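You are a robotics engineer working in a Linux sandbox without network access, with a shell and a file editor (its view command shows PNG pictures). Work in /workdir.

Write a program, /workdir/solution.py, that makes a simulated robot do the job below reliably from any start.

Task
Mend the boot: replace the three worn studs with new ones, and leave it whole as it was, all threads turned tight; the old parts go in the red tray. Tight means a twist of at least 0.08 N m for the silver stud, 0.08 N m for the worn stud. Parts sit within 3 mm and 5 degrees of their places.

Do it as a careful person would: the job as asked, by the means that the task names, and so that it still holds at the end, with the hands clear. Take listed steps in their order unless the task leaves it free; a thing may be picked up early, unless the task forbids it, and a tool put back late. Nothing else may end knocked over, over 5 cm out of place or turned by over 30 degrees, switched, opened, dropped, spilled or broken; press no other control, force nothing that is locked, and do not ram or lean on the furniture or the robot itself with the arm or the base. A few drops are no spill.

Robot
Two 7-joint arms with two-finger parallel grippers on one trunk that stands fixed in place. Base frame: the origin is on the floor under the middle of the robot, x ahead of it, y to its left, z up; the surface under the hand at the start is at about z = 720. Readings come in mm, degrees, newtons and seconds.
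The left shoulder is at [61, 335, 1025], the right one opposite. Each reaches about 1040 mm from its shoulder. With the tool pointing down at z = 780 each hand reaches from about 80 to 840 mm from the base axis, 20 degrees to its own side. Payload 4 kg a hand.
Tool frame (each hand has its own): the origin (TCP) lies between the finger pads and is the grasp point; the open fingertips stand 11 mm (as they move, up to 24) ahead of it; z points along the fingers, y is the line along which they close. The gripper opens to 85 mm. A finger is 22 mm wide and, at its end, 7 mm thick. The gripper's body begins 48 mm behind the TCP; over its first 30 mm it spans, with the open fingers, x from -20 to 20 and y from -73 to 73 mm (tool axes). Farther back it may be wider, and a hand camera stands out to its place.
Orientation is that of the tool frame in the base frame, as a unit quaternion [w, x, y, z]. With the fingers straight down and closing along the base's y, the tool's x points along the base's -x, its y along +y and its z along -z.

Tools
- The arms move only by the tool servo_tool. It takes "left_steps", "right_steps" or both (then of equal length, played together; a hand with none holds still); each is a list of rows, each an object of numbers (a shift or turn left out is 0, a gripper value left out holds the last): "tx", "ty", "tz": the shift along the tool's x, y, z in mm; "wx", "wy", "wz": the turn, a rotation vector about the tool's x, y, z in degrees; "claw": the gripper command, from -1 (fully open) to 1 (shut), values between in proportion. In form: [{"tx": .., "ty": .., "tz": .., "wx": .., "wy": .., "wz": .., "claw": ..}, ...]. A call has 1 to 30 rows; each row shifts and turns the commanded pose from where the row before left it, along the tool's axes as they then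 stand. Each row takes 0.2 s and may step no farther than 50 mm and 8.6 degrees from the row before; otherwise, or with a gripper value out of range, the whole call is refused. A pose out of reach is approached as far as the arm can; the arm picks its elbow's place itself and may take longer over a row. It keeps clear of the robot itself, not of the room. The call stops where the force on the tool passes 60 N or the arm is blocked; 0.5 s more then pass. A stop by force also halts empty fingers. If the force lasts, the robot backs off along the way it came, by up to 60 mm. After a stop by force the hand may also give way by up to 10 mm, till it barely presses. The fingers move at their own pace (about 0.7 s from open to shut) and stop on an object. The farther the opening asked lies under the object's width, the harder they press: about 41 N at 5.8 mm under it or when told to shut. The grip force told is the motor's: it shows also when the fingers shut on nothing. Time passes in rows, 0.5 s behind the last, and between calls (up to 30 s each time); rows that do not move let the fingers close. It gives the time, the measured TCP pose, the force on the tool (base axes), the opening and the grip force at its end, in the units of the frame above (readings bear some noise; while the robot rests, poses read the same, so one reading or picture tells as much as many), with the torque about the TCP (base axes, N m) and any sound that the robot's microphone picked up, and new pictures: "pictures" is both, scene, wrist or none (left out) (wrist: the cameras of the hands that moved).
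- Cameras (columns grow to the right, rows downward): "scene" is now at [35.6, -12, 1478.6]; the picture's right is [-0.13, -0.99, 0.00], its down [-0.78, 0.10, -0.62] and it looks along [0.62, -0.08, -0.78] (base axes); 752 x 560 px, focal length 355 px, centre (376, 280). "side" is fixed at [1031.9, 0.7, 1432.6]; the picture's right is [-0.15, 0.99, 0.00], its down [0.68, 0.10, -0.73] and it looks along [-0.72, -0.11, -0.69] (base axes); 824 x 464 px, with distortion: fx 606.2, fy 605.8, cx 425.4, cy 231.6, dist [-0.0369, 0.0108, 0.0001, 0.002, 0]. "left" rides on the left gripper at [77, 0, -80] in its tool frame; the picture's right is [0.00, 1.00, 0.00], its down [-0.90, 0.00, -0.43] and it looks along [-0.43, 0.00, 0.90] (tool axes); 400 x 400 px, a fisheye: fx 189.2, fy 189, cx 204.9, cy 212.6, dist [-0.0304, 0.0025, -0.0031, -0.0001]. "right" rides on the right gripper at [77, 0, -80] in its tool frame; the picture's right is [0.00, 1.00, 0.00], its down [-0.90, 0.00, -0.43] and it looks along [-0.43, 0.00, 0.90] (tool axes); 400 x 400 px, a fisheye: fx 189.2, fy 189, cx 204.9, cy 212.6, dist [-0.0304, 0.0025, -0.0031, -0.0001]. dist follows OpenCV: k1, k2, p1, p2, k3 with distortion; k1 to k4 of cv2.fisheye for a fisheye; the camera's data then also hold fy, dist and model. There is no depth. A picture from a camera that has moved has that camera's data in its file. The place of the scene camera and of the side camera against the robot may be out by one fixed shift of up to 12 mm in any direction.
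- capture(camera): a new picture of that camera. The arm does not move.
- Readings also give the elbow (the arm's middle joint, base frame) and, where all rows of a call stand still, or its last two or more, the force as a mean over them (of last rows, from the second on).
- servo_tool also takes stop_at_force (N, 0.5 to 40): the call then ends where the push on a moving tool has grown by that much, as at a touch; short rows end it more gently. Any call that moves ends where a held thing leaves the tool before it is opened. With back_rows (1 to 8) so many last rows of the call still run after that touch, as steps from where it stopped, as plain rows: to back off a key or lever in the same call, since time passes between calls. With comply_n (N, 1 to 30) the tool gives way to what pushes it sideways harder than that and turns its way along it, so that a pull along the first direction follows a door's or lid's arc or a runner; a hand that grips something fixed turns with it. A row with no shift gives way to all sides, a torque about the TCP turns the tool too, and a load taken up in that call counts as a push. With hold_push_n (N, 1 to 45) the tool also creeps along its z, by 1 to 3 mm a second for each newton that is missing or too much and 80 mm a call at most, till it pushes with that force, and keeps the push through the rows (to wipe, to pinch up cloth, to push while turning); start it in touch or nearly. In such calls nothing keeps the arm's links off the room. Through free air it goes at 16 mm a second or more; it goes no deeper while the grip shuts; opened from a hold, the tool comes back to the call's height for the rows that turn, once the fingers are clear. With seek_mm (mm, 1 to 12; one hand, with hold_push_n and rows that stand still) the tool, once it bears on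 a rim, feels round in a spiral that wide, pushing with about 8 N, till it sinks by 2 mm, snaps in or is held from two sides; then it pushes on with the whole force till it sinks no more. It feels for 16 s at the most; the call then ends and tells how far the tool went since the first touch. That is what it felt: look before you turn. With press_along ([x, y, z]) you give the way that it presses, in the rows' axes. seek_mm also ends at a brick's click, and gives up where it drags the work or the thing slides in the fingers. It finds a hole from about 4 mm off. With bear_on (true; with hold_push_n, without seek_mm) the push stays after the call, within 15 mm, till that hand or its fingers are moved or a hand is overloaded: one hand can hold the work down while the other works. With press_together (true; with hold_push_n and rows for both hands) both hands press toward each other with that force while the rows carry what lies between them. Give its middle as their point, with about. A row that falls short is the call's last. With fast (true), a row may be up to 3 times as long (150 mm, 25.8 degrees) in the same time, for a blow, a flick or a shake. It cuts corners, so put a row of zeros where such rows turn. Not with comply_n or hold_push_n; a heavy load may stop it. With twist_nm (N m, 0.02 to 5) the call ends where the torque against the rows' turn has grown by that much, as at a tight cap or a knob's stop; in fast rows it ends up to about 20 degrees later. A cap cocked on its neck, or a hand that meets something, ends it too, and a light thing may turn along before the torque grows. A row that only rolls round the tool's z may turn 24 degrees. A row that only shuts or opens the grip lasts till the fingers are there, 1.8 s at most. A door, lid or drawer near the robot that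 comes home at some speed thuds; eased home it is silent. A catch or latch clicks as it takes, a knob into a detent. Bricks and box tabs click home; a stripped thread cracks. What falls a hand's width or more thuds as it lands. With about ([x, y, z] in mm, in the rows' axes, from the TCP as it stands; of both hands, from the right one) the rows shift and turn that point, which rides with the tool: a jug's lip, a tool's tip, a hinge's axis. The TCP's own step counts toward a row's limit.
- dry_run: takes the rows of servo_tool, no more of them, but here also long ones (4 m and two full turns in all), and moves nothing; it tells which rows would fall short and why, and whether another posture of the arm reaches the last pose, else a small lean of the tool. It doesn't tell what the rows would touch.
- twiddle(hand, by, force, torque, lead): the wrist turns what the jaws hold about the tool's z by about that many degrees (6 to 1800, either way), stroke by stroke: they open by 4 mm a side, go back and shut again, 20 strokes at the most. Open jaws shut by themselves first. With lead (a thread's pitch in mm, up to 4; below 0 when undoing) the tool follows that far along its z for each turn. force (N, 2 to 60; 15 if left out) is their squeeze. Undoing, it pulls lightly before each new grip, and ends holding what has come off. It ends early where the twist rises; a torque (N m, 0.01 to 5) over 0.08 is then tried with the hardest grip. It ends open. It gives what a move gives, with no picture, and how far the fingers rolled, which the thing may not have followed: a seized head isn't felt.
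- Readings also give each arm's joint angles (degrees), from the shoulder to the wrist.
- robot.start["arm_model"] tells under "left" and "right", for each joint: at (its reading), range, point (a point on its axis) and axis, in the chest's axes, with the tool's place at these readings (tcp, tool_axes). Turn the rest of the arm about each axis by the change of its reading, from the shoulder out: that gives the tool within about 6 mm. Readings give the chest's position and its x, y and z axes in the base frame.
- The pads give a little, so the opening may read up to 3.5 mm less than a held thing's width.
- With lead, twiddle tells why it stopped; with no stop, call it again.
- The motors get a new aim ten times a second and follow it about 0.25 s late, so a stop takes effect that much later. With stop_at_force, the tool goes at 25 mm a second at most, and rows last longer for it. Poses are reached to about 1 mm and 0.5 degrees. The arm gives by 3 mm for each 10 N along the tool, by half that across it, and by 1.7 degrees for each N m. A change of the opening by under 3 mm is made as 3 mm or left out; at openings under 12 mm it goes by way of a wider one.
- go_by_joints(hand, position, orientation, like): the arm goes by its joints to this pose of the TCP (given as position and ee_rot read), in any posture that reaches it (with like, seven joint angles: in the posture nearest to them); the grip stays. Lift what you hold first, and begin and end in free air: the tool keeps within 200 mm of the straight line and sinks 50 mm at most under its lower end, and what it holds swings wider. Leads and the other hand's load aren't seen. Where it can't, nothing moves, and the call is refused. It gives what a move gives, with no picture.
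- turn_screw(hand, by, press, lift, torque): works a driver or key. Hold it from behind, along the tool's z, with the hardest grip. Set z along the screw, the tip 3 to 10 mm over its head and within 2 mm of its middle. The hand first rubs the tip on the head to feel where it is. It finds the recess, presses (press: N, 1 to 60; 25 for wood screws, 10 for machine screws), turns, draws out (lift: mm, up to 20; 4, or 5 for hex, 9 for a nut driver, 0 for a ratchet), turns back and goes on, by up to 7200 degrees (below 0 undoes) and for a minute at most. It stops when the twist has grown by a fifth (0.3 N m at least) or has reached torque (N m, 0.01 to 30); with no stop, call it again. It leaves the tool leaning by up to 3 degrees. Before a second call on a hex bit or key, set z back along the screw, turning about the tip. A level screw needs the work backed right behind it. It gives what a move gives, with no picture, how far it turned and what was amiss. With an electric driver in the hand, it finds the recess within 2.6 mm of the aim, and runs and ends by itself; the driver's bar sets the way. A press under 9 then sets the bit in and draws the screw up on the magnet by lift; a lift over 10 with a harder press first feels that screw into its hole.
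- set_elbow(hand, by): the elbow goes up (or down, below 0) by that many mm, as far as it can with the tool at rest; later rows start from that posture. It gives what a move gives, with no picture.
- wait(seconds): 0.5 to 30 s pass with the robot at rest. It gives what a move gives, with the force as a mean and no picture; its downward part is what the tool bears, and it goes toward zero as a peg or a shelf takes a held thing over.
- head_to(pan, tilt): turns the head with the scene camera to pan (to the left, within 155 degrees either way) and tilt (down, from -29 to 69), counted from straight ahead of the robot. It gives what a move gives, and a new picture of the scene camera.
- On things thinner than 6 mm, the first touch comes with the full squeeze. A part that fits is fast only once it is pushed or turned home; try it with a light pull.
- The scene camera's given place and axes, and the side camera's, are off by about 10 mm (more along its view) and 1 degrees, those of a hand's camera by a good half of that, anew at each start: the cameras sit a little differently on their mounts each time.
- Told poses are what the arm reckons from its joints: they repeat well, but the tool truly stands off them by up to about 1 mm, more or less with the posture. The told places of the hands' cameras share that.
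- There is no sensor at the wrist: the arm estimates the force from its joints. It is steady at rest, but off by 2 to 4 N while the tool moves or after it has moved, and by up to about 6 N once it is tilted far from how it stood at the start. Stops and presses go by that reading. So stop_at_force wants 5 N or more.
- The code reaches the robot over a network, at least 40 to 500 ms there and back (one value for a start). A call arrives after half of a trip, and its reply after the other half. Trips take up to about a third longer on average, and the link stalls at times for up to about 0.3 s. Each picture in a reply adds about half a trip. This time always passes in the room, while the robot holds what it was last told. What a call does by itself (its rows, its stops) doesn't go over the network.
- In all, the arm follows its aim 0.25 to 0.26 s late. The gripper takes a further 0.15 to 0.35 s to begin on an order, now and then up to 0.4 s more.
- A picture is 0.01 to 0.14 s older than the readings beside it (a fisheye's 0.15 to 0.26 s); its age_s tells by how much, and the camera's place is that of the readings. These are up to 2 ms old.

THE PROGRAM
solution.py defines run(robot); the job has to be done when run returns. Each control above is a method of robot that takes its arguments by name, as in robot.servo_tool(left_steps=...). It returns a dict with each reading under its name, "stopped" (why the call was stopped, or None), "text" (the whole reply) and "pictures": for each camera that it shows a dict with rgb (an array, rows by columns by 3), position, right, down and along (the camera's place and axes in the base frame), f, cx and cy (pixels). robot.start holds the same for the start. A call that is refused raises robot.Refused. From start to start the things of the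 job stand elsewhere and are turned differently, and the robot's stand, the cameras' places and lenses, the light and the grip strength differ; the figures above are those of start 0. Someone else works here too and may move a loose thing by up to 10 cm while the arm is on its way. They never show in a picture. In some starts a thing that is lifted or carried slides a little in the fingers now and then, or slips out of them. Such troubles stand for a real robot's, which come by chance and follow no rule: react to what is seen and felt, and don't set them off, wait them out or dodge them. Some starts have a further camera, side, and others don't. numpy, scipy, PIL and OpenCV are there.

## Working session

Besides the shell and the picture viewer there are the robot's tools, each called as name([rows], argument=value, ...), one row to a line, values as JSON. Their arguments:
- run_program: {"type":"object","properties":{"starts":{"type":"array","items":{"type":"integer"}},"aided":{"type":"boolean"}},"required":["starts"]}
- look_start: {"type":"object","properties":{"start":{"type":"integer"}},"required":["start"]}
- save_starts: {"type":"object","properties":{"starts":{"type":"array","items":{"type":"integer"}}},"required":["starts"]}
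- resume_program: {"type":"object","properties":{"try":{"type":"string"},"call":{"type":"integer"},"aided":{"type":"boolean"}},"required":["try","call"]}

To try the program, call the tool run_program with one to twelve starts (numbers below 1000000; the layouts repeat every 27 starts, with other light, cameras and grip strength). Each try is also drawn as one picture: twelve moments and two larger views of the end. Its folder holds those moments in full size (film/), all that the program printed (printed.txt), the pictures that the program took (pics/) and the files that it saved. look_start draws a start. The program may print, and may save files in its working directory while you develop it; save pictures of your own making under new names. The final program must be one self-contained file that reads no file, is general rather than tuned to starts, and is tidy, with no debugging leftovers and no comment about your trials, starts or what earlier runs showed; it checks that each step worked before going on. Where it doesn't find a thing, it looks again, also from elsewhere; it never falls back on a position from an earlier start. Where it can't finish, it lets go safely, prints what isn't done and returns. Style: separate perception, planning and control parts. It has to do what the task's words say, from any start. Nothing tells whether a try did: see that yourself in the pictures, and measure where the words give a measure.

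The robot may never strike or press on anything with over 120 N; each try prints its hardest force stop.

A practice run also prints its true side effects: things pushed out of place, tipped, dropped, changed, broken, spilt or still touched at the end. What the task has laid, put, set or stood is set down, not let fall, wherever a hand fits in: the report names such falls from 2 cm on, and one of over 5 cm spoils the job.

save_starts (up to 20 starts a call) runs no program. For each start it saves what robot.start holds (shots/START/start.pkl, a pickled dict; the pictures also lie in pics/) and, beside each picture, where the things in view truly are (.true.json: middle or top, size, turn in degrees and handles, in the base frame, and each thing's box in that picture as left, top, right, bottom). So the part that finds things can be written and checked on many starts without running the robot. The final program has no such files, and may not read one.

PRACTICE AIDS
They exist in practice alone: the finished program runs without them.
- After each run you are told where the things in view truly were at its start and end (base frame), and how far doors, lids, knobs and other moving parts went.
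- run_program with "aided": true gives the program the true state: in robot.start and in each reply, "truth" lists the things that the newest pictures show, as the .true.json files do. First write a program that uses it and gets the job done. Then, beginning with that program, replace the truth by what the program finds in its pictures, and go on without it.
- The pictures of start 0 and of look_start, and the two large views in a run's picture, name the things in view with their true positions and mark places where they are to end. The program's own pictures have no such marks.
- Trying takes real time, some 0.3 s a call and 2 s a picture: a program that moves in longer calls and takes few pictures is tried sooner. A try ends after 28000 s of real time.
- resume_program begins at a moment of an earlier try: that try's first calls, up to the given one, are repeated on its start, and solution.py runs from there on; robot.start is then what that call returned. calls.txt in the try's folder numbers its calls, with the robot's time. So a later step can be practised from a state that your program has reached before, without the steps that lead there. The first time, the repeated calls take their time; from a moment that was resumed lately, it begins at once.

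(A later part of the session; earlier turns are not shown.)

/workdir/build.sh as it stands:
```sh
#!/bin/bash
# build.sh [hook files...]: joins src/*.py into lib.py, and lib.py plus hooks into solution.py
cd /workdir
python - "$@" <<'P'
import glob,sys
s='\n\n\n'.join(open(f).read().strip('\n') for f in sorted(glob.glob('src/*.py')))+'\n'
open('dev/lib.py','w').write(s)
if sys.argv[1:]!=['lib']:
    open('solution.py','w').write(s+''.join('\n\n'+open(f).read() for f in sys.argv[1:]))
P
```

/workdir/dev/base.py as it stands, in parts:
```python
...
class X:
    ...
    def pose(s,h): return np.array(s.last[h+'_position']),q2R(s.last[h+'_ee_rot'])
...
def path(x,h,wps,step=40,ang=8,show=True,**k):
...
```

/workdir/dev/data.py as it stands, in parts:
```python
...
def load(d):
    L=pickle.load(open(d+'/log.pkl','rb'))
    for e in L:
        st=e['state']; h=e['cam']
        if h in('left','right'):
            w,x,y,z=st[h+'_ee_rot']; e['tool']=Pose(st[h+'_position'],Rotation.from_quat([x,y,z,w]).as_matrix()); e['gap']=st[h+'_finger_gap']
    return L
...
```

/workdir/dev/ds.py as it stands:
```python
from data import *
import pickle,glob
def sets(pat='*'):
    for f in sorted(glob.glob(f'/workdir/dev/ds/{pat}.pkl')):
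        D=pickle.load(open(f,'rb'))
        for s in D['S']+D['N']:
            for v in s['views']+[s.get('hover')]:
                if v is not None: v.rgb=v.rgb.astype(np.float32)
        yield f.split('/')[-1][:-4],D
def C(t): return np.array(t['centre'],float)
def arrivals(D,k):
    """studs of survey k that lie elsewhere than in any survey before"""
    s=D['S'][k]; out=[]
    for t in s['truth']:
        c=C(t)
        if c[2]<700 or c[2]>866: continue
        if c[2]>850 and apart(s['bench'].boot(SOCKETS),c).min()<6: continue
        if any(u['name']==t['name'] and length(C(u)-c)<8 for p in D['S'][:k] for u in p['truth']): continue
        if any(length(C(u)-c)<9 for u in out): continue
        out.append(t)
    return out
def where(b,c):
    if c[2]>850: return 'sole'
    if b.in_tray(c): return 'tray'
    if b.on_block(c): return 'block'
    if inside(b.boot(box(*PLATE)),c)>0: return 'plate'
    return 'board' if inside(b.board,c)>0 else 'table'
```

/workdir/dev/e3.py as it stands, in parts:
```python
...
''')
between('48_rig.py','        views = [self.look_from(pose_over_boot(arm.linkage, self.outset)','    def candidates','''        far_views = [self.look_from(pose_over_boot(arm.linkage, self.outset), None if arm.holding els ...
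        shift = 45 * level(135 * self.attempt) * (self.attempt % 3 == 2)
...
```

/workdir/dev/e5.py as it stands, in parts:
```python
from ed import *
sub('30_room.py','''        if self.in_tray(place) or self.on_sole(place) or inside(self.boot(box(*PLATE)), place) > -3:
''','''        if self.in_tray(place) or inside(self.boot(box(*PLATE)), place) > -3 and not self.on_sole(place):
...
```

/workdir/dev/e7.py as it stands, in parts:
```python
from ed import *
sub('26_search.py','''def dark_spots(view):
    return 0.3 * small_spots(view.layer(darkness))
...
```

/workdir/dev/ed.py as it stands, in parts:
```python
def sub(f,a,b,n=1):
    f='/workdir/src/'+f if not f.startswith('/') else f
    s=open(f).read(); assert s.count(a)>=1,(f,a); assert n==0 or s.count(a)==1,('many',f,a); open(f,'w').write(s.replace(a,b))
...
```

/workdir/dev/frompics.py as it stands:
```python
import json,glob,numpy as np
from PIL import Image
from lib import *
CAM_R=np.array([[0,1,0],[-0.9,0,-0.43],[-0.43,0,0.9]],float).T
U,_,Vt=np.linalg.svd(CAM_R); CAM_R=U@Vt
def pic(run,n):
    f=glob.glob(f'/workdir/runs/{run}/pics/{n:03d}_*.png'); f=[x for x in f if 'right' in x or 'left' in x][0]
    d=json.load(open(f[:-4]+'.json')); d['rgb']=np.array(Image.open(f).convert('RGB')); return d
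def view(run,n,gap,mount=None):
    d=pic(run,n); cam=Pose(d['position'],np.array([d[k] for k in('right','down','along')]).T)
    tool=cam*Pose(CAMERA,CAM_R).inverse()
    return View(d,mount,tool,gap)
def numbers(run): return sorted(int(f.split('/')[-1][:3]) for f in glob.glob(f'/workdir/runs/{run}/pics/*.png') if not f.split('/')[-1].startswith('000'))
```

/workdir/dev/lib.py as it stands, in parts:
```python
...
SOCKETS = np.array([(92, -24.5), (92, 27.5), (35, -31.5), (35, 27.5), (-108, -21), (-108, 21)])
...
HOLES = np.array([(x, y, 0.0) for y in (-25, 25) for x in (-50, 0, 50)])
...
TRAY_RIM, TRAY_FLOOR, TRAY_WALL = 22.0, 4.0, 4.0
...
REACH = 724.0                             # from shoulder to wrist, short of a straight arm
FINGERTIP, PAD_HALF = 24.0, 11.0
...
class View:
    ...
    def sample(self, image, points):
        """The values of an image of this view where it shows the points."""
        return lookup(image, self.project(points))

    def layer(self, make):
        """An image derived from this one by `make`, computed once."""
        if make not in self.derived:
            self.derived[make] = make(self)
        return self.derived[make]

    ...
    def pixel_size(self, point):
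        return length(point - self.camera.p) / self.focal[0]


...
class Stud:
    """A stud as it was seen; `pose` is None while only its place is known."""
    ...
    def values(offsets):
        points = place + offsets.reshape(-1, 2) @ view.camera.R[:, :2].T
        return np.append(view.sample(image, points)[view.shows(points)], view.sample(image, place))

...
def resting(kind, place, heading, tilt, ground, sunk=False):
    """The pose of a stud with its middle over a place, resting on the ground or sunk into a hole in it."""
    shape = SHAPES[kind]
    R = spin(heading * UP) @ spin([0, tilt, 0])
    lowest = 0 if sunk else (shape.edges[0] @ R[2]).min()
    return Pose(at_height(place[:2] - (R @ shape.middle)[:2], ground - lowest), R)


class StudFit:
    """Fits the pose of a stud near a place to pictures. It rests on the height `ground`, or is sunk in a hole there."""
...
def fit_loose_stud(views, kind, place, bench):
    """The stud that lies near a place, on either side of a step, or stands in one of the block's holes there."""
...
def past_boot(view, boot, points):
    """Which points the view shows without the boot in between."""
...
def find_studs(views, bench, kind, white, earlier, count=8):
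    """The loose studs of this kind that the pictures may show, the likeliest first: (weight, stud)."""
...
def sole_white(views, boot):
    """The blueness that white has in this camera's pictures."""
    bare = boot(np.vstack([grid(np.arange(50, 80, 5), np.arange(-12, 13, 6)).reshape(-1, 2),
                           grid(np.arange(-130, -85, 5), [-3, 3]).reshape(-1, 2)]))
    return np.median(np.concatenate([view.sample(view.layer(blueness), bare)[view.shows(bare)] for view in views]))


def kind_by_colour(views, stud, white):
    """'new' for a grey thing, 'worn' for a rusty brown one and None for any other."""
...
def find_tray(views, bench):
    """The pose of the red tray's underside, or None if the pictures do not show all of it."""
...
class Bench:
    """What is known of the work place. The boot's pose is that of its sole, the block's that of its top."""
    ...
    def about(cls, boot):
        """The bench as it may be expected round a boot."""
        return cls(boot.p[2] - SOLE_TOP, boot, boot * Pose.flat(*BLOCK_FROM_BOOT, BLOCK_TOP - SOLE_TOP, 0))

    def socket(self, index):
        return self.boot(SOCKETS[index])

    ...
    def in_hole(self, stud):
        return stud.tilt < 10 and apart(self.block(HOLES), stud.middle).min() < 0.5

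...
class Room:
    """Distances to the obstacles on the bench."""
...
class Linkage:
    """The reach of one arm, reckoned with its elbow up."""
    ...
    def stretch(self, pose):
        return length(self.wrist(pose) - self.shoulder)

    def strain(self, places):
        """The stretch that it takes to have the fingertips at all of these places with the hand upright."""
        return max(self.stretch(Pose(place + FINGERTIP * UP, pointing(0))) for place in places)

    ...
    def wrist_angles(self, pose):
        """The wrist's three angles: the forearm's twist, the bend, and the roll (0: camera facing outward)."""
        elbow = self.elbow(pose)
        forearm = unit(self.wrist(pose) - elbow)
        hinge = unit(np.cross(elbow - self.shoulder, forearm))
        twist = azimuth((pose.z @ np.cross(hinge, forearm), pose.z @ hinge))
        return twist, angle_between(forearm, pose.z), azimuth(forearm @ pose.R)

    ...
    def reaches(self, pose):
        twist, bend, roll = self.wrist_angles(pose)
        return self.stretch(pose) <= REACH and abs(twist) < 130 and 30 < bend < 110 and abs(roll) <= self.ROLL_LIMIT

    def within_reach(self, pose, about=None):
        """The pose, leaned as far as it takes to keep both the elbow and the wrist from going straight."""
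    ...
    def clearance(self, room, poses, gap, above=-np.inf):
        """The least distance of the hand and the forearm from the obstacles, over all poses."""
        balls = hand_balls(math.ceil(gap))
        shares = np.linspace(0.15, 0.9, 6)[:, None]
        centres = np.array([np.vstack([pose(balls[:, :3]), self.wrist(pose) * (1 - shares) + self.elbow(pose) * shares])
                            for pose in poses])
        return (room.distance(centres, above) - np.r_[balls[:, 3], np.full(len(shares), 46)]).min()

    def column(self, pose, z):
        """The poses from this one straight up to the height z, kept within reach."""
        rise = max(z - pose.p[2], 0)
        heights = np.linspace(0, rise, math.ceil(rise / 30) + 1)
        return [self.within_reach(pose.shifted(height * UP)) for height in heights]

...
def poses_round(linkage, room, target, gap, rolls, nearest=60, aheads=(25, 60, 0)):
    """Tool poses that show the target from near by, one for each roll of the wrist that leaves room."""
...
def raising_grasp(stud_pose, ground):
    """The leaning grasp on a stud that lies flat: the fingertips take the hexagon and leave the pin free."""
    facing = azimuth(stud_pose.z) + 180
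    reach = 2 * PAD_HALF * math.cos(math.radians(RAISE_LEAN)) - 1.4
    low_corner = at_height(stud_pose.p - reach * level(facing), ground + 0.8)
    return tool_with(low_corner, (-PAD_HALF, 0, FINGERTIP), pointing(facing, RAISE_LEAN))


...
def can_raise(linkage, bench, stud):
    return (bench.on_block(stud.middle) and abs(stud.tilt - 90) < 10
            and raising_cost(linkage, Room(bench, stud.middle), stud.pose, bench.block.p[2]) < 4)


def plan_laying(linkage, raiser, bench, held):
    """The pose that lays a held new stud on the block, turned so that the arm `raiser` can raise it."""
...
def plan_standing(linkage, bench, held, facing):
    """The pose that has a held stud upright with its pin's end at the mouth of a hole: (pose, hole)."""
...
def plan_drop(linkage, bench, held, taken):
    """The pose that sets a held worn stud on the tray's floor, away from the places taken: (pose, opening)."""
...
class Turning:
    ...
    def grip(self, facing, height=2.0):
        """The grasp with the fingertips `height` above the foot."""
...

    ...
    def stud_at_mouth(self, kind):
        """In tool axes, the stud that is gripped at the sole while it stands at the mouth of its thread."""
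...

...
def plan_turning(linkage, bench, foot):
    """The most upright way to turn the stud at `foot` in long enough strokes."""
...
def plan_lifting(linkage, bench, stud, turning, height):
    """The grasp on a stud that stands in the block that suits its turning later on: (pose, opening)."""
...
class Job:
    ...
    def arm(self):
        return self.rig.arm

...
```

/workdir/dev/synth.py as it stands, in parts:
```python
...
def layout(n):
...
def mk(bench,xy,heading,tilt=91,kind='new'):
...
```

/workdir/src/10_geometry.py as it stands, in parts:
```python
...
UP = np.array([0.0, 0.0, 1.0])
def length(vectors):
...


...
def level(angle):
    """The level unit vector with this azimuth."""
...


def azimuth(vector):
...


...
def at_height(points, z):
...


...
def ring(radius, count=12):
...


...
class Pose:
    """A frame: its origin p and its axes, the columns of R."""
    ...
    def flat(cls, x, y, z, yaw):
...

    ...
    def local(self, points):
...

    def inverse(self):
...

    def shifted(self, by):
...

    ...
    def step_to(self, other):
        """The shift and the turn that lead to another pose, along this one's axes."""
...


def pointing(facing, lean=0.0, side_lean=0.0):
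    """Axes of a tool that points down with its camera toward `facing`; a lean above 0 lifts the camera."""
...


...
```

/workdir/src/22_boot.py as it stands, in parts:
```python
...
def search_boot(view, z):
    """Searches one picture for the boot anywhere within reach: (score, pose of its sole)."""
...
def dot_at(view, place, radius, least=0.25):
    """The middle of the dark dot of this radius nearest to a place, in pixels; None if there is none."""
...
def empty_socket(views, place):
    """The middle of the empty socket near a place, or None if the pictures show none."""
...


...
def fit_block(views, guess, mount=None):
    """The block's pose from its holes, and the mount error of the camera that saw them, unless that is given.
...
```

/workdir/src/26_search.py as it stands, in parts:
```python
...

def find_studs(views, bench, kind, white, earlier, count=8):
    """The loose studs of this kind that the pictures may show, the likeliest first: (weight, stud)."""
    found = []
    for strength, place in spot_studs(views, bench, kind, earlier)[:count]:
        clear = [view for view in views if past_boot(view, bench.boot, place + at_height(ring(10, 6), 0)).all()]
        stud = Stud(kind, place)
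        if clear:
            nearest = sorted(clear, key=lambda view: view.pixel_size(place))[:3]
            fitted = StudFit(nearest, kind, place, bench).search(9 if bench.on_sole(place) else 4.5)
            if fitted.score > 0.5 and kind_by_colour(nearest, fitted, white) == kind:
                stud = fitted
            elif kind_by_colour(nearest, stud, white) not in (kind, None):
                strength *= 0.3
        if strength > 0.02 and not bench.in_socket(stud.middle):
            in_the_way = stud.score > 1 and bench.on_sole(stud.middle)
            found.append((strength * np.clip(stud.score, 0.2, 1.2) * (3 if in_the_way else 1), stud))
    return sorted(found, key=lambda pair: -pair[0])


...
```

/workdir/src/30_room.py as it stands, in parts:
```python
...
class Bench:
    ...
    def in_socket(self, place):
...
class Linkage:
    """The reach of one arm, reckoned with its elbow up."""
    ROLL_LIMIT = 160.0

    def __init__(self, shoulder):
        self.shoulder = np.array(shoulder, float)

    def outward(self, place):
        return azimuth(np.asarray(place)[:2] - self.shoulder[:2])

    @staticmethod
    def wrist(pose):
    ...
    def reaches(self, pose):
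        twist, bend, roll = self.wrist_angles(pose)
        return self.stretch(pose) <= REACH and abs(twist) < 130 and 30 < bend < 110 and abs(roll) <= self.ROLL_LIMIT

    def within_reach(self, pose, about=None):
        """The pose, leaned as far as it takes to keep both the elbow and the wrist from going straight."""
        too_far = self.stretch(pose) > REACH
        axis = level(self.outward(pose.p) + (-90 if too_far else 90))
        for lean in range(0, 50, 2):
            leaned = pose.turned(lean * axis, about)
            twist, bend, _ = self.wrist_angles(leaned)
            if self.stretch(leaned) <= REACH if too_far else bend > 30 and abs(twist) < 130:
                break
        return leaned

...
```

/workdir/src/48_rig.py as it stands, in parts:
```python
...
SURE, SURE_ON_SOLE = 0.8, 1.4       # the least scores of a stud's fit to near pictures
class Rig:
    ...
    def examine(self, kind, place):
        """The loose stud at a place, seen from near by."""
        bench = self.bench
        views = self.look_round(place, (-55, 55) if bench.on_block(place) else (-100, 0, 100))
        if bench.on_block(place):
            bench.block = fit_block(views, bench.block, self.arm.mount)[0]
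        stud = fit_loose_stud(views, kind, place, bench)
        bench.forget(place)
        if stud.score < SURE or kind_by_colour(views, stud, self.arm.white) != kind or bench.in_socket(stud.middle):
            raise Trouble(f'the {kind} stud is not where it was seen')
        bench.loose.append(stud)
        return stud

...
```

```bash
cd /workdir/dev; ../build.sh lib; cat > t130.py <<'P'
from frompics import *
R='025_start130'
first=[view(R,n,85) for n in (11,13,16,18,21,23,26,29,31)]
near=[view(R,n,36) for n in (34,36,39,41)]
score,boot=search_boot(first[0],852)
bench=Bench.about(boot)
bench.block,mount=fit_block(first+near,bench.block)
print(mount.round(1),bench.block.p,bench.block.yaw)
white=sole_white(first,bench.boot)
bench.boot=search_boot(first[0],852)[1]
bench.tray=find_tray(first,bench)
def show(c):
    for w,s in c: print(f'  {w:.2f}',s.middle.round(),s.pose and (round(s.tilt),round(s.score,2)))
print('first'); show(find_studs(first+near,bench,'new',white,[]))
for ns in ((525,527,529,531,533,535,537,539,541),(553,555,557,559,561,563,565,567,569),(590,592,594,596,598,600,602,604,606)):
    vs=[view(R,n,85,mount) for n in ns]
    bench.boot=search_boot(vs[0],852)[1]; bench.vacant=[3]
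    print(ns[0]); show(find_studs(vs,bench,'new',white,first))
vs=[view(R,n,36,mount) for n in (517,520)]
bench.block=fit_block(vs,bench.block,mount)[0]
stud=fit_loose_stud(vs,'new',np.array([489,-316,747.]),bench); print(stud.middle,stud.tilt,stud.heading,stud.score,bench.in_hole(stud))
link=Linkage((61,-335,1025))
t=plan_turning(link,bench,bench.socket(3)); print(t)
at=replace(t,foot=stud.pose.p); room=Room(bench,stud.middle)
for f in stud.heading+np.arange(30,360,60):
    p=at.grip(f,1.5); print(round(f),link.reaches(p),np.round(link.wrist_angles(p)),round(link.stretch(p)),link.clearance(room,[p],30,stud.pose.p[2]+1),link.clearance(room,link.column(p,room.top+50),30,stud.pose.p[2]+1))
import pickle; pickle.dump((bench,mount,white),open('/tmp/b130.pkl','wb'))
P
python t130.py
```

```text
[ 4.9 -0.1 -0.3  0.2  0.1 -0.4] [ 514.7757784  -365.11166607  741.        ] -89.97897026911113
first
  0.31 [ 712. -398.  738.] (90, np.float64(1.12))
  0.28 [595. -27. 740.] (33, np.float64(1.16))
  0.27 [ 753. -345.  738.] (88, np.float64(1.08))
  0.01 [ 565. -199.  742.] None
  0.01 [ 457. -436.  738.] None
  0.01 [ 538. -238.  738.] None
  0.01 [ 457. -217.  738.] None
  0.01 [ 457. -151.  742.] None
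525
  0.39 [ 493. -315.  751.] (35, np.float64(0.92))
  0.17 [ 692. -256.  861.] (106, np.float64(0.87))
  0.03 [ 493. -145.  742.] None
  0.02 [586. -31. 738.] None
  0.02 [ 532. -205.  742.] None
  0.02 [ 472. -361.  750.] None
  0.02 [ 472. -415.  750.] None
  0.00 [ 514. -175.  742.] None
553
  0.34 [ 488. -316.  752.] (0, np.float64(0.91))
  0.12 [ 691. -257.  861.] (112, np.float64(0.76))
  0.02 [586. -34. 738.] None
  0.02 [ 472. -361.  750.] None
  0.01 [ 472. -412.  750.] None
  0.01 [ 493. -145.  742.] None
  0.00 [ 514. -175.  742.] None
  0.00 [ 532. -205.  742.] None
590
  0.37 [ 489. -315.  752.] (0, np.float64(0.89))
  0.15 [ 692. -256.  861.] (106, np.float64(0.89))
  0.03 [ 493. -145.  742.] None
  0.02 [586. -31. 738.] None
  0.02 [ 532. -205.  742.] None
  0.02 [ 472. -412.  750.] None
  0.01 [ 475. -364.  750.] None
  0.01 [ 514. -175.  742.] None
[ 489.25504029 -315.88784257  747.        ] 0.00011459665254114654 -16.56619634326411 1.339451470529922 True
Turning(foot=array([ 691.5, -253. ,  852. ]), lean=0, offset=0.0, low=-142.58996017751113, high=157.41003982248887)
13 True [-0. 30. 11.] 432 16.257503255910457 16.257503255910457
73 True [-0. 30. 71.] 432 56.731788635253906 56.731788635253906
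133 True [ -0.  30. 131.] 432 37.78759765625 37.78759765625
193 False [  -0.   30. -169.] 432 37.36279296875 37.36279296875
253 True [  -0.   30. -109.] 432 56.731788635253906 56.731788635253906
313 True [ -0.  30. -49.] 432 37.78759765625 37.78759765625
```

```bash
cd /workdir/dev; cat > t130b.py <<'P'
from frompics import *
import pickle
R='025_start130'
bench,mount,white=pickle.load(open('/tmp/b130.pkl','rb'))
s=bench.socket(3); print(s)
for ns,g in (((525,527,529,531,533,535,537,539,541),85),((553,555,557,559,561,563,565,567,569),85),((543,545,547),36),((571,573,575),36),((730,732,734),36)):
    vs=[view(R,n,g,mount) for n in ns]
    vs=[v for v in vs if past_boot(v,bench.boot,s+8*UP+at_height(ring(10,6),0)).all()]
    vs=sorted(vs,key=lambda v:v.pixel_size(s))[:3]
    print(ns[0],empty_socket(vs,s),[ (round(v.pixel_size(s),2), dot_at(v,s,3.0,least=0.6) is not None, round(float(v.sample(cv2.dilate(v.layer(dark_dots),np.ones((7,7))),s)),2)) for v in vs])
    if g==36:
        st=fit_loose_stud(vs,'new',np.array([692,-256,861.]),bench); print('   ',st.middle.round(),st.tilt,st.score,kind_by_colour(vs,st,white))
link=Linkage((61,-335,1025))
for d in (380,400,410,420,430,450):
    print(d,[round(link.wrist_angles(Pose((61+d,-335,741+24+h),pointing(0)))[1],1) for h in (0,30,60)])
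P
python t130b.py; sed -n 1,60p t_sole7.py
```

```text
[ 691.5 -253.   852. ]
525 [ 691.10043641 -251.99039729  852.        ] [(np.float64(1.0), True, 0.81), (np.float64(1.29), True, 0.68), (np.float64(1.38), True, 0.67)]
553 None [(np.float64(1.02), True, 0.77), (np.float64(1.29), True, 0.65), (np.float64(1.56), False, 0.57)]
543 [ 690.98123897 -251.88199822  852.        ] [(np.float64(0.83), True, 0.87), (np.float64(0.84), True, 0.87), (np.float64(0.84), True, 0.86)]
    [ 694. -254.  860.] 43.53390489358769 0.7549148155359661 new
571 [ 691.02986145 -251.88036725  852.        ] [(np.float64(0.85), True, 0.87), (np.float64(0.85), True, 0.88), (np.float64(0.85), True, 0.9)]
    [ 695. -255.  860.] 96.04646456677033 0.921208486724127 new
730 [ 691.04793441 -251.91788882  852.        ] [(np.float64(0.84), True, 0.87), (np.float64(0.84), True, 0.86), (np.float64(0.85), True, 0.85)]
    [ 692. -249.  860.] 43.58401931914312 0.7570965922644157 new
380 [24.0, 29.1, 34.4]
400 [26.5, 31.3, 36.4]
410 [27.7, 32.5, 37.4]
420 [29.0, 33.6, 38.4]
430 [30.2, 34.7, 39.5]
450 [32.7, 37.1, 41.6]
from ds import *
X=pickle.load(open('sole_far.pkl','rb'))
ims=[];lab=[]
for x in X:
    if x['name'] not in ('0 5','10 2','7 6','8 1','8 3','8 4','11 5','13 5'): continue
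    b=x['bench']; c=x['T'][0]
    sp=spot_studs(x['views'],b,'new',x['first'])
    print(x['name'],b.boot.local(c).round(),[(i,round(float(s),2),b.boot.local(p).round().tolist()) for i,(s,p) in enumerate(sp) if apart(p,c)<25])
    places=b.boot(at_height(grid(np.arange(-150,150,3.),np.arange(-54,54,3.)),10))
    W=[past_boot(v,b.boot,places)*(1.6/v.pixel_size(places)).clip(max=1.2)**4 for v in x['views']]
    mean=lambda f:(sum(w*f(v) for v,w in zip(x['views'],W))/(sum(W)+.25)).astype(np.float32)
    ch=blur(mean(lambda v:change_since(x['first'],v,places,10)),1.5)
    ims+=[cv2.resize(m*300,None,fx=3,fy=3) for m in (ch,local_median(ch))]; lab+=[x['name'],'']
sheet(ims,4,labels=lab)
```

```bash
cd /workdir; cp -r src src_v25; python - <<'P'
import sys; sys.path.insert(0,'dev')
from ed import sub
sub('30_room.py',"""    ROLL_LIMIT = 160.0
""","""    ROLL_LIMIT, TWIST_LIMIT, LEAST_BEND = 160.0, 130.0, 25.0
""")
sub('30_room.py',"""        return self.stretch(pose) <= REACH and abs(twist) < 130 and 30 < bend < 110 and abs(roll) <= self.ROLL_LIMIT
""","""        return (self.stretch(pose) <= REACH and abs(twist) < self.TWIST_LIMIT and self.LEAST_BEND < bend < 110
                and abs(roll) <= self.ROLL_LIMIT)
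""")
sub('30_room.py',"""if too_far else bend > 30 and abs(twist) < 130:""","""if too_far else bend > self.LEAST_BEND and abs(twist) < self.TWIST_LIMIT:""")
sub('26_search.py',"""def find_studs(views""",'''def bare_socket(views, bench, place):
    """Whether all there is to be seen at a place is the hole of a vacant socket."""
    return any(length(socket + 8.5 * UP - place) < 8 and empty_socket(views, socket) is not None
               for socket in map(bench.socket, bench.vacant))


def find_studs(views''')
sub('26_search.py',"""[:3]
            fitted = StudFit(""","""[:3]
            if bare_socket(nearest[:2], bench, place):
                continue
            fitted = StudFit(""")
sub('48_rig.py',"""        if stud.score < SURE or kind_by_colour(views, stud, self.arm.white) != kind or bench.in_socket(stud.middle):
""","""        if (stud.score < SURE or kind_by_colour(views, stud, self.arm.white) != kind
                or bench.in_socket(stud.middle) or bare_socket(views, bench, stud.middle)):
""")
P
awk 'length>120{print FILENAME":"FNR}' src/*.py; ./build.sh; cd dev; python t130.py; ls t_sole*; sed -n 1,40p t_sole6.py
```

```text
[ 4.9 -0.1 -0.3  0.2  0.1 -0.4] [ 514.7757784  -365.11166607  741.        ] -89.97897026911113
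first
  0.31 [ 712. -398.  738.] (90, np.float64(1.12))
  0.28 [595. -27. 740.] (33, np.float64(1.16))
  0.27 [ 753. -345.  738.] (88, np.float64(1.08))
  0.01 [ 565. -199.  742.] None
  0.01 [ 457. -436.  738.] None
  0.01 [ 538. -238.  738.] None
  0.01 [ 457. -217.  738.] None
  0.01 [ 457. -151.  742.] None
525
  0.39 [ 493. -315.  751.] (35, np.float64(0.92))
  0.03 [ 493. -145.  742.] None
  0.02 [586. -31. 738.] None
  0.02 [ 532. -205.  742.] None
  0.02 [ 472. -361.  750.] None
  0.02 [ 472. -415.  750.] None
  0.00 [ 514. -175.  742.] None
553
  0.34 [ 488. -316.  752.] (0, np.float64(0.91))
  0.02 [586. -34. 738.] None
  0.02 [ 472. -361.  750.] None
  0.01 [ 472. -412.  750.] None
  0.01 [ 493. -145.  742.] None
  0.00 [ 514. -175.  742.] None
  0.00 [ 532. -205.  742.] None
590
  0.37 [ 489. -315.  752.] (0, np.float64(0.89))
  0.03 [ 493. -145.  742.] None
  0.02 [586. -31. 738.] None
  0.02 [ 532. -205.  742.] None
  0.02 [ 472. -412.  750.] None
  0.01 [ 475. -364.  750.] None
  0.01 [ 514. -175.  742.] None
[ 489.25504029 -315.88784257  747.        ] 0.00011459665254114654 -16.56619634326411 1.339451470529922 True
Turning(foot=array([ 691.5, -253. ,  852. ]), lean=0, offset=0.0, low=-142.58996017751113, high=157.41003982248887)
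13 True [-0. 30. 11.] 432 16.257503255910457 16.257503255910457
73 True [-0. 30. 71.] 432 56.731788635253906 56.731788635253906
133 True [ -0.  30. 131.] 432 37.78759765625 37.78759765625
193 False [  -0.   30. -169.] 432 37.36279296875 37.36279296875
253 True [  -0.   30. -109.] 432 56.731788635253906 56.731788635253906
313 True [ -0.  30. -49.] 432 37.78759765625 37.78759765625
t_sole.py
t_sole2.py
t_sole3.py
t_sole4.py
t_sole5.py
t_sole6.py
t_sole7.py
from ds import *
from multiprocessing import Pool
X=pickle.load(open('sole_far.pkl','rb'))
def job(i):
    x=X[i]; b=x['bench']
    F=[(w,s) for w,s in find_studs(x['views'],b,'new',x['white'],x['first']) if b.on_sole(s.middle)]
    for v in x['views']+x['first']: v.derived={}
    return x['name']+': '+'/'.join('%.2f s%.1f e%.0f'%(w,s.score,min([99]+[apart(s.middle,c) for c in x['T']])) for w,s in F)+(' MISSED' if any(all(apart(s.middle,c)>9 for w,s in F) for c in x['T']) else '')
if __name__=='__main__':
  with Pool(2) as P: print(' | '.join(P.map(job,range(len(X)))))
```

```bash
cd /workdir; ls shots | tr '\n' ' '; echo; sed -n 1,50p dev/t_pick.py; sed -n 1,40p dev/data.py
```

```text
0 1 10 11 12 13 14 15 16 17 18 19 2 20 21 22 23 24 25 26 3 4 5 6 7 8 9 
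from synth import *
import time,sys,os
from multiprocessing import Pool
def one(n):
    bench,S=layout(n); out=[]; T=0
    bench.loose=[mk(bench,t['centre'][:2],0) for t in S]
    for t in S:
        r=''
        if abs(bench.boot.local(np.array(t['centre']))[1])>125 and n!=20: continue
        for h in range(0,180,30):
            st=mk(bench,t['centre'][:2],h+180*(h%60>0))
            lk=min(LK.values(),key=lambda l:max(apart(l.shoulder,st.middle),apart(l.shoulder,bench.block.p))-15*(l is LK['right'])); t0=time.process_time()
            room=Room(bench,st.middle); g=bench.height_at(st.middle)
            b=plan_pick(lk,bench,st)
            if b:
                p,o=b; c=lk.clearance(room,[p],o,g+1); l=p.local(st.middle)
                r+=' .' if c>6 and o<38 else f' c{c:.0f}o{o:.0f}l{angle_between(p.z,-UP):.0f}'
            else: r+=' X'
            T=max(T,time.process_time()-t0)
        out.append(f"{bench.boot.local(np.array(t['centre']))[:2].round().astype(int)} {r}")
    return f"{n} t{T:.1f} "+' | '.join(o for o in out if not o.endswith(' .'*6))
with Pool(2) as p:
    for r in p.imap(one,[int(a) for a in sys.argv[1:]] or range(27)): print(r,flush=True)
import pickle,glob,re
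from lib import *
from PIL import Image, ImageDraw
def load(d):
    L=pickle.load(open(d+'/log.pkl','rb'))
    for e in L:
        st=e['state']; h=e['cam']
        if h in('left','right'):
            w,x,y,z=st[h+'_ee_rot']; e['tool']=Pose(st[h+'_position'],Rotation.from_quat([x,y,z,w]).as_matrix()); e['gap']=st[h+'_finger_gap']
    return L
def view(e,mount=None): return View(e['pic'],mount,e.get('tool'),e.get('gap',85))
def runs(pat='01[345]'): return [d for d in sorted(glob.glob(f'/workdir/runs/{pat}_start*')) if len(glob.glob(d+'/pics/*right.png'))>15]
def things(L,name):
    s={}
    for e in L:
        for t in e['truth'] or []:
            if t['name']==name: s[tuple(np.round(np.array(t.get('centre',t.get('top')))/8))]=t
    return list(s.values())
def sheet(ims,cols,out='/workdir/m1.png',labels=None):
    ims=[np.clip(m,0,255).astype('u1') for m in ims]; ims=[np.dstack([m]*3) if m.ndim==2 else m for m in ims]
    h=max(m.shape[0] for m in ims); w=max(m.shape[1] for m in ims)
    W=Image.new('RGB',(w*cols,h*((len(ims)+cols-1)//cols)))
    for i,m in enumerate(ims):
        m=Image.fromarray(m)
        if labels: ImageDraw.Draw(m).text((2,2),str(labels[i]),fill=(255,0,255))
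        W.paste(m,((i%cols)*w,(i//cols)*h))
    W.save(out)
def crop(v,P,r=24,s=4,pts=None,img=None):
    u=v.project(np.array(P,float)).round()
    M=np.array([[1/s,0,u[0]-r],[0,1/s,u[1]-r]])
    m=cv2.warpAffine(v.rgb if img is None else img,M,(2*r*s,2*r*s),flags=cv2.INTER_CUBIC|cv2.WARP_INVERSE_MAP)
    m=np.clip(m,0,255).astype('u1'); m=np.dstack([m]*3) if m.ndim==2 else m.copy()
    if pts is not None:
        for q in ((v.project(pts)-u+r)*s).round().astype(int).reshape(-1,2):
            if 0<=q[0]<2*r*s and 0<=q[1]<2*r*s: m[q[1],q[0]]=(0,255,0)
    return m
import os
def setup(d):
    L=load(d)
    f=d+'/cal.pkl'
```

```bash
cd /workdir; cat dev/synth.py; cd dev; python - <<'P'
from synth import *
for n in range(27):
    b,S=layout(n); print(n,b.boot.p.round(),round(b.boot.yaw),b.tray and (b.tray.p.round(),round(b.tray.yaw)),[b.boot.local(np.array(t['centre']))[:2].round().tolist() for t in S])
P
```

```text
import json,glob,pickle
from lib import *
def layout(n):
    T={}
    for f in glob.glob(f'/workdir/shots/{n}/**/*.true.json',recursive=True):
        j=json.load(open(f)); j=j if isinstance(j,list) else j.get('things',j)
        for t in j: T[t['name'],tuple(t.get('centre',t.get('top',[])))]=t
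    T=list(T.values())
    b=[t for t in T if 'boot' in t['name']]
    seated=[t for t in T if 'stud' in t['name'] and 'centre' in t and t['centre'][2]>850]
    yaw=seated[0]['yaw']
    if b: boot=Pose.flat(*b[0]['centre'][:2],852,yaw)
    else:
        R=spin(yaw*UP)[:2,:2]; best=None
        for s in SOCKETS:
            c=np.array(seated[0]['centre'][:2])-R@s; P=c+SOCKETS@R.T
            e=sum(apart(P,t['centre']).min() for t in seated)
            if best is None or e<best[0]: best=(e,c)
        boot=Pose.flat(*best[1],852,yaw)
    tr=[t for t in T if t['name']=='stud tray']
    tray=tr and Pose.flat(*tr[0]['top'][:2],729,tr[0]['yaw']) or None
    bench=Bench(720,boot,boot*Pose.flat(*BLOCK_FROM_BOOT,BLOCK_TOP-SOLE_TOP,0),tray)
    studs=[t for t in T if t['name']=='silver stud' and t['centre'][2]<800]
    return bench,studs
LK={'right':Linkage((64,-332,1025)),'left':Linkage((64,332,1025))}
def mk(bench,xy,heading,tilt=91,kind='new'):
    xy=np.array(xy,float); return Stud.at(kind,resting(kind,xy,heading,tilt,bench.height_at(xy)))
0 [665. -15. 852.] -90 (array([528.,  79., 729.]), -21) [[239.0, -75.0], [165.0, -90.0], [7.0, -183.0]]
1 [665. -15. 852.] -90 (array([515., 155., 729.]), -90) [[203.0, 42.0], [-42.0, -134.0], [10.0, -147.0]]
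2 [665. -15. 852.] -90 (array([516.,  68., 729.]), -142) [[162.0, -83.0], [258.0, -173.0], [178.0, -205.0]]
3 [ 585. -435.  852.] 90 (array([ 728., -461.,  729.]), 36) [[86.0, 131.0], [249.0, -59.0], [63.0, -121.0]]
4 [665.  35. 852.] -90 (array([512.,  72., 729.]), 127) [[241.0, -145.0], [-41.0, 102.0], [171.0, -41.0]]
5 [665. -15. 852.] -90 (array([515., 155., 729.]), -90) [[-86.0, -143.0], [-1.0, -170.0], [137.0, -89.0]]
6 [ 585. -435.  852.] 90 (array([ 735., -605.,  729.]), 90) [[68.0, 138.0], [44.0, 77.0], [-79.0, -86.0]]
7 [ 715. -115.  852.] -90 (array([565.,  55., 729.]), -90) [[221.0, 22.0], [271.0, -67.0], [133.0, -230.0]]
8 [665. -15. 852.] -90 (array([515., 155., 729.]), -90) [[251.0, -186.0], [149.0, 93.0], [43.0, -187.0]]
9 [ 585. -435.  852.] 90 (array([ 735., -605.,  729.]), 90) [[-136.0, 110.0], [85.0, -89.0], [-61.0, -127.0]]
10 [665. -15. 852.] -90 (array([515., 155., 729.]), -90) [[40.0, -133.0], [-26.0, 92.0], [230.0, -89.0]]
11 [665. -15. 852.] -90 (array([515., 155., 729.]), -90) [[271.0, -95.0], [108.0, -89.0], [-27.0, -178.0]]
12 [665. -15. 852.] -90 (array([515., 155., 729.]), -90) [[172.0, 80.0], [96.0, -213.0], [-52.0, -116.0]]
13 [665. -15. 852.] -90 (array([515., 155., 729.]), -90) [[-16.0, -105.0], [42.0, -128.0], [181.0, -89.0]]
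14 [665. -15. 852.] -90 (array([515., 155., 729.]), -90) [[278.0, -156.0], [-79.0, -155.0], [65.0, -102.0]]
15 [ 743. -269.  852.] -135 (array([711., -94., 729.]), -133) [[57.0, -104.0], [168.0, 75.0], [125.0, 93.0]]
16 [665. -15. 852.] -90 (array([515., 155., 729.]), -90) [[258.0, -132.0], [172.0, -37.0], [194.0, -206.0]]
17 [665. -15. 852.] -90 (array([517.,  73., 729.]), -90) [[-130.0, -75.0], [150.0, -206.0], [174.0, -71.0]]
18 [ 585. -435.  852.] 90 (array([ 725., -544.,  729.]), 172) [[110.0, 89.0], [114.0, -87.0], [-9.0, -119.0]]
19 [ 665. -115.  852.] -90 (array([515.,  55., 729.]), -90) [[67.0, -101.0], [-8.0, 92.0], [-10.0, -138.0]]
20 [665. -15. 852.] -90 (array([504.,  14., 729.]), -123) [[88.0, -82.0], [125.0, 148.0], [141.0, -84.0]]
21 [ 665. -115.  852.] -90 (array([515.,  55., 729.]), -90) [[-184.0, 41.0], [242.0, -80.0], [35.0, -85.0]]
22 [ 665. -215.  852.] -90 (array([ 512., -174.,  729.]), 122) [[-186.0, -71.0], [182.0, 47.0], [129.0, 89.0]]
23 [665. -15. 852.] -90 (array([517.,  46., 729.]), -177) [[50.0, -152.0], [144.0, 78.0], [189.0, -210.0]]
24 [ 585. -435.  852.] 90 (array([ 724., -543.,  729.]), -157) [[-7.0, -174.0], [154.0, -94.0], [105.0, 93.0]]
25 [665.  35. 852.] -90 (array([515., 205., 729.]), -90) [[225.0, -67.0], [-18.0, -97.0], [249.0, -158.0]]
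26 [665.  35. 852.] -90 (array([515., 205., 729.]), -90) [[199.0, -90.0], [-73.0, -103.0], [-32.0, -159.0]]
```

```bash
cd /workdir/dev; cat > audit.py <<'P'
from synth import *
import sys,lib
from multiprocessing import Pool
WORN=(0,3,4)
LK={'right':Linkage((61,-335,1025)),'left':Linkage((61,335,1025))}
def exact(link,p):
    s,t=link.within_reach(p).step_to(p); return length(s)<4 and length(t)<2.5
def one(n):
    base,S=layout(n); rng=np.random.default_rng(n); bad=Counter(); info=set()
    for k in range(5):
        d=np.r_[(0,0) if k==0 else 7*level(45+90*k)[:2],0]; yaw=0 if k==0 else rng.uniform(-1.5,1.5)
        boot=Pose.flat(*(base.boot.p+d)[:2],852,base.boot.yaw+yaw)
        bench=Bench(720,boot,base.block.shifted(d*.6),base.tray)
        raiser=min(LK.values(),key=lambda l:l.strain([bench.block.p]))
        # laying, raising, standing
        holes=set()
        for layer in LK.values():
            if layer.strain([bench.block.p])>REACH+50: continue
            st=mk(bench,bench.block((0,0))[:2],0)
            held=Pose(st.middle+(FINGERTIP-7)*UP,pointing(0)).inverse()*st.pose
            try: p=plan_laying(layer,raiser,bench,held)
            except Trouble as t: bad['lay']+=1; continue
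            lay=Stud.at('new',p*held)
            for dh in (-10,0,10):
                s=mk(bench,lay.middle[:2],azimuth(lay.pose.z)+dh)
                rs=[l for l in LK.values() if can_raise(l,bench,s)]
                if not rs: bad['raise']+=1; continue
                l=min(rs,key=lambda l:l.strain([s.middle]))
                g=raising_grasp(s.pose,741)
                if not exact(l,g.shifted(25*UP)): bad['raise-exact']+=1
                h=g.inverse()*resting('new',s.middle,azimuth(-g.z),90,741)
                try: ps,hole=plan_standing(l,bench,h,azimuth(g.z)); holes.add(tuple(bench.block.local(hole)[:2].round()))
                except Trouble: bad['stand']+=1; continue
                if not exact(l,ps.shifted(20*UP)): bad['stand-exact']+=1
        for i in WORN:
            arms=set()
            for places in ([bench.socket(i)+10*UP,bench.block.p],[bench.socket(i)+10*UP,bench.block.p,bench.tray.p]):
                for cur in LK:
                    a=cur if LK[cur].strain(places)<REACH-5 else min(LK,key=lambda a:LK[a].strain(places)-15*(a==cur))
                    arms.add((a,len(places)))
            for a,np_ in arms:
                l=LK[a]
                try: t=plan_turning(l,bench,bench.socket(i))
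                except Trouble: bad[f'turn{i}{a}']+=1; continue
                info.add(f'{i}{a[0]}{t.lean}')
                if np_==3:
                    taken=[]
                    for _ in range(3):
                        try: p,o=plan_drop(l,bench,t.stud_at_mouth('worn').pose,taken)
                        except Trouble: bad[f'drop{i}{a}']+=1; break
                        taken.append(p(t.stud_at_mouth('worn').middle))
                    if not poses_round(l,Room(bench,bench.tray.p),bench.tray.p+TRAY_RIM*UP,17,[0],nearest=85,aheads=(85,110)): bad['looktray']+=1
                    continue
                for hole in bench.block(HOLES):
                    used=tuple(bench.block.local(hole)[:2].round()) in holes
                    for h in (0,20,40):
                        s=Stud.at('new',Pose.flat(*hole,h))
                        try:
                            p,o=plan_lifting(l,bench,s,t,1.5)
                            if not exact(l,p.shifted(30*UP)): bad[f'lift-exact{i}{a[0]}'+'U'*used]+=1
                        except Trouble: bad[f'lift{i}{a[0]}'+'U'*used]+=1
                if not exact(l,t.grip(t.high,21.5)): bad[f'over{i}']+=1
    return f'{n} {sorted(info)} {dict(bad)}'
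if __name__=='__main__':
  with Pool(2) as p:
    for r in p.imap(one,[int(a) for a in sys.argv[1:]] or range(27)): print(r,flush=True)
P
python - <<'P'
from synth import *
b,S=layout(0)
print(b.boot(SOCKETS).round())
P
time timeout 560 python audit.py 22 15 7 3 6 4 25 19 0 1
```

```text
[[ 640. -107.  852.]
 [ 692. -107.  852.]
 [ 634.  -50.  852.]
 [ 692.  -50.  852.]
 [ 644.   93.  852.]
 [ 686.   93.  852.]]multiprocessing.pool.RemoteTraceback: 
"""
Traceback (most recent call last):
  File "/workdir/dev/audit.py", line 19, in one
    st=mk(bench,bench.block((0,0))[:2],0)
  File "/workdir/dev/synth.py", line 27, in mk
    xy=np.array(xy,float); return Stud.at(kind,resting(kind,xy,heading,tilt,bench.height_at(xy)))
                                                                            ~~~~~~~~~~~~~~~^^^^
  File "/workdir/dev/lib.py", line 900, in height_at
    tops = [top for outline, top in self.surfaces() if inside(outline, place) >= 0 and top < place[2] + 20]
                                                                                             ~~~~~^^^
IndexError: index 2 is out of bounds for axis 0 with size 2
"""

The above exception was the direct cause of the following exception:

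Traceback (most recent call last):
  File "/workdir/dev/audit.py", line 66, in <module>
    for r in p.imap(one,[int(a) for a in sys.argv[1:]] or range(27)): print(r,flush=True)
             ~~~~~~^^^^^^^^^^^^^^^^^^^^^^^^^^^^^^^^^^^^^^^^^^^^^^^^^
IndexError: index 2 is out of bounds for axis 0 with size 2

real	0m0.635s
user	0m0.756s
sys	0m0.087s
```

```bash
cd /workdir/dev; sed -i 's/bench.height_at(xy)))/bench.height_at(at_height(xy,750))))/' synth.py; time timeout 560 python audit.py 22 15 7 3 6 4 25 19 0 1
```

```text
22 ['0r0', '3r0', '4r0'] {}
15 ['0r0', '3r0', '4r20', '4r28'] {}
7 ['0r0', '3r0', '3r20', '4r20'] {}
3 ['0r0', '3r0', '4r0'] {}
6 ['0r0', '3r0', '4r0'] {}
4 ['0l0', '0r0', '3l20', '3r20', '4l0'] {}
25 ['0l0', '0r0', '3l20', '3r20', '4l0'] {}
19 ['0r0', '3r0', '4r0'] {}
0 ['0r0', '3r0', '4l0'] {'lift4l': 15}
1 ['0r0', '3r0', '4l0'] {'lift4l': 15}
real	3m57.849s
user	7m0.111s
sys	0m47.906s
```

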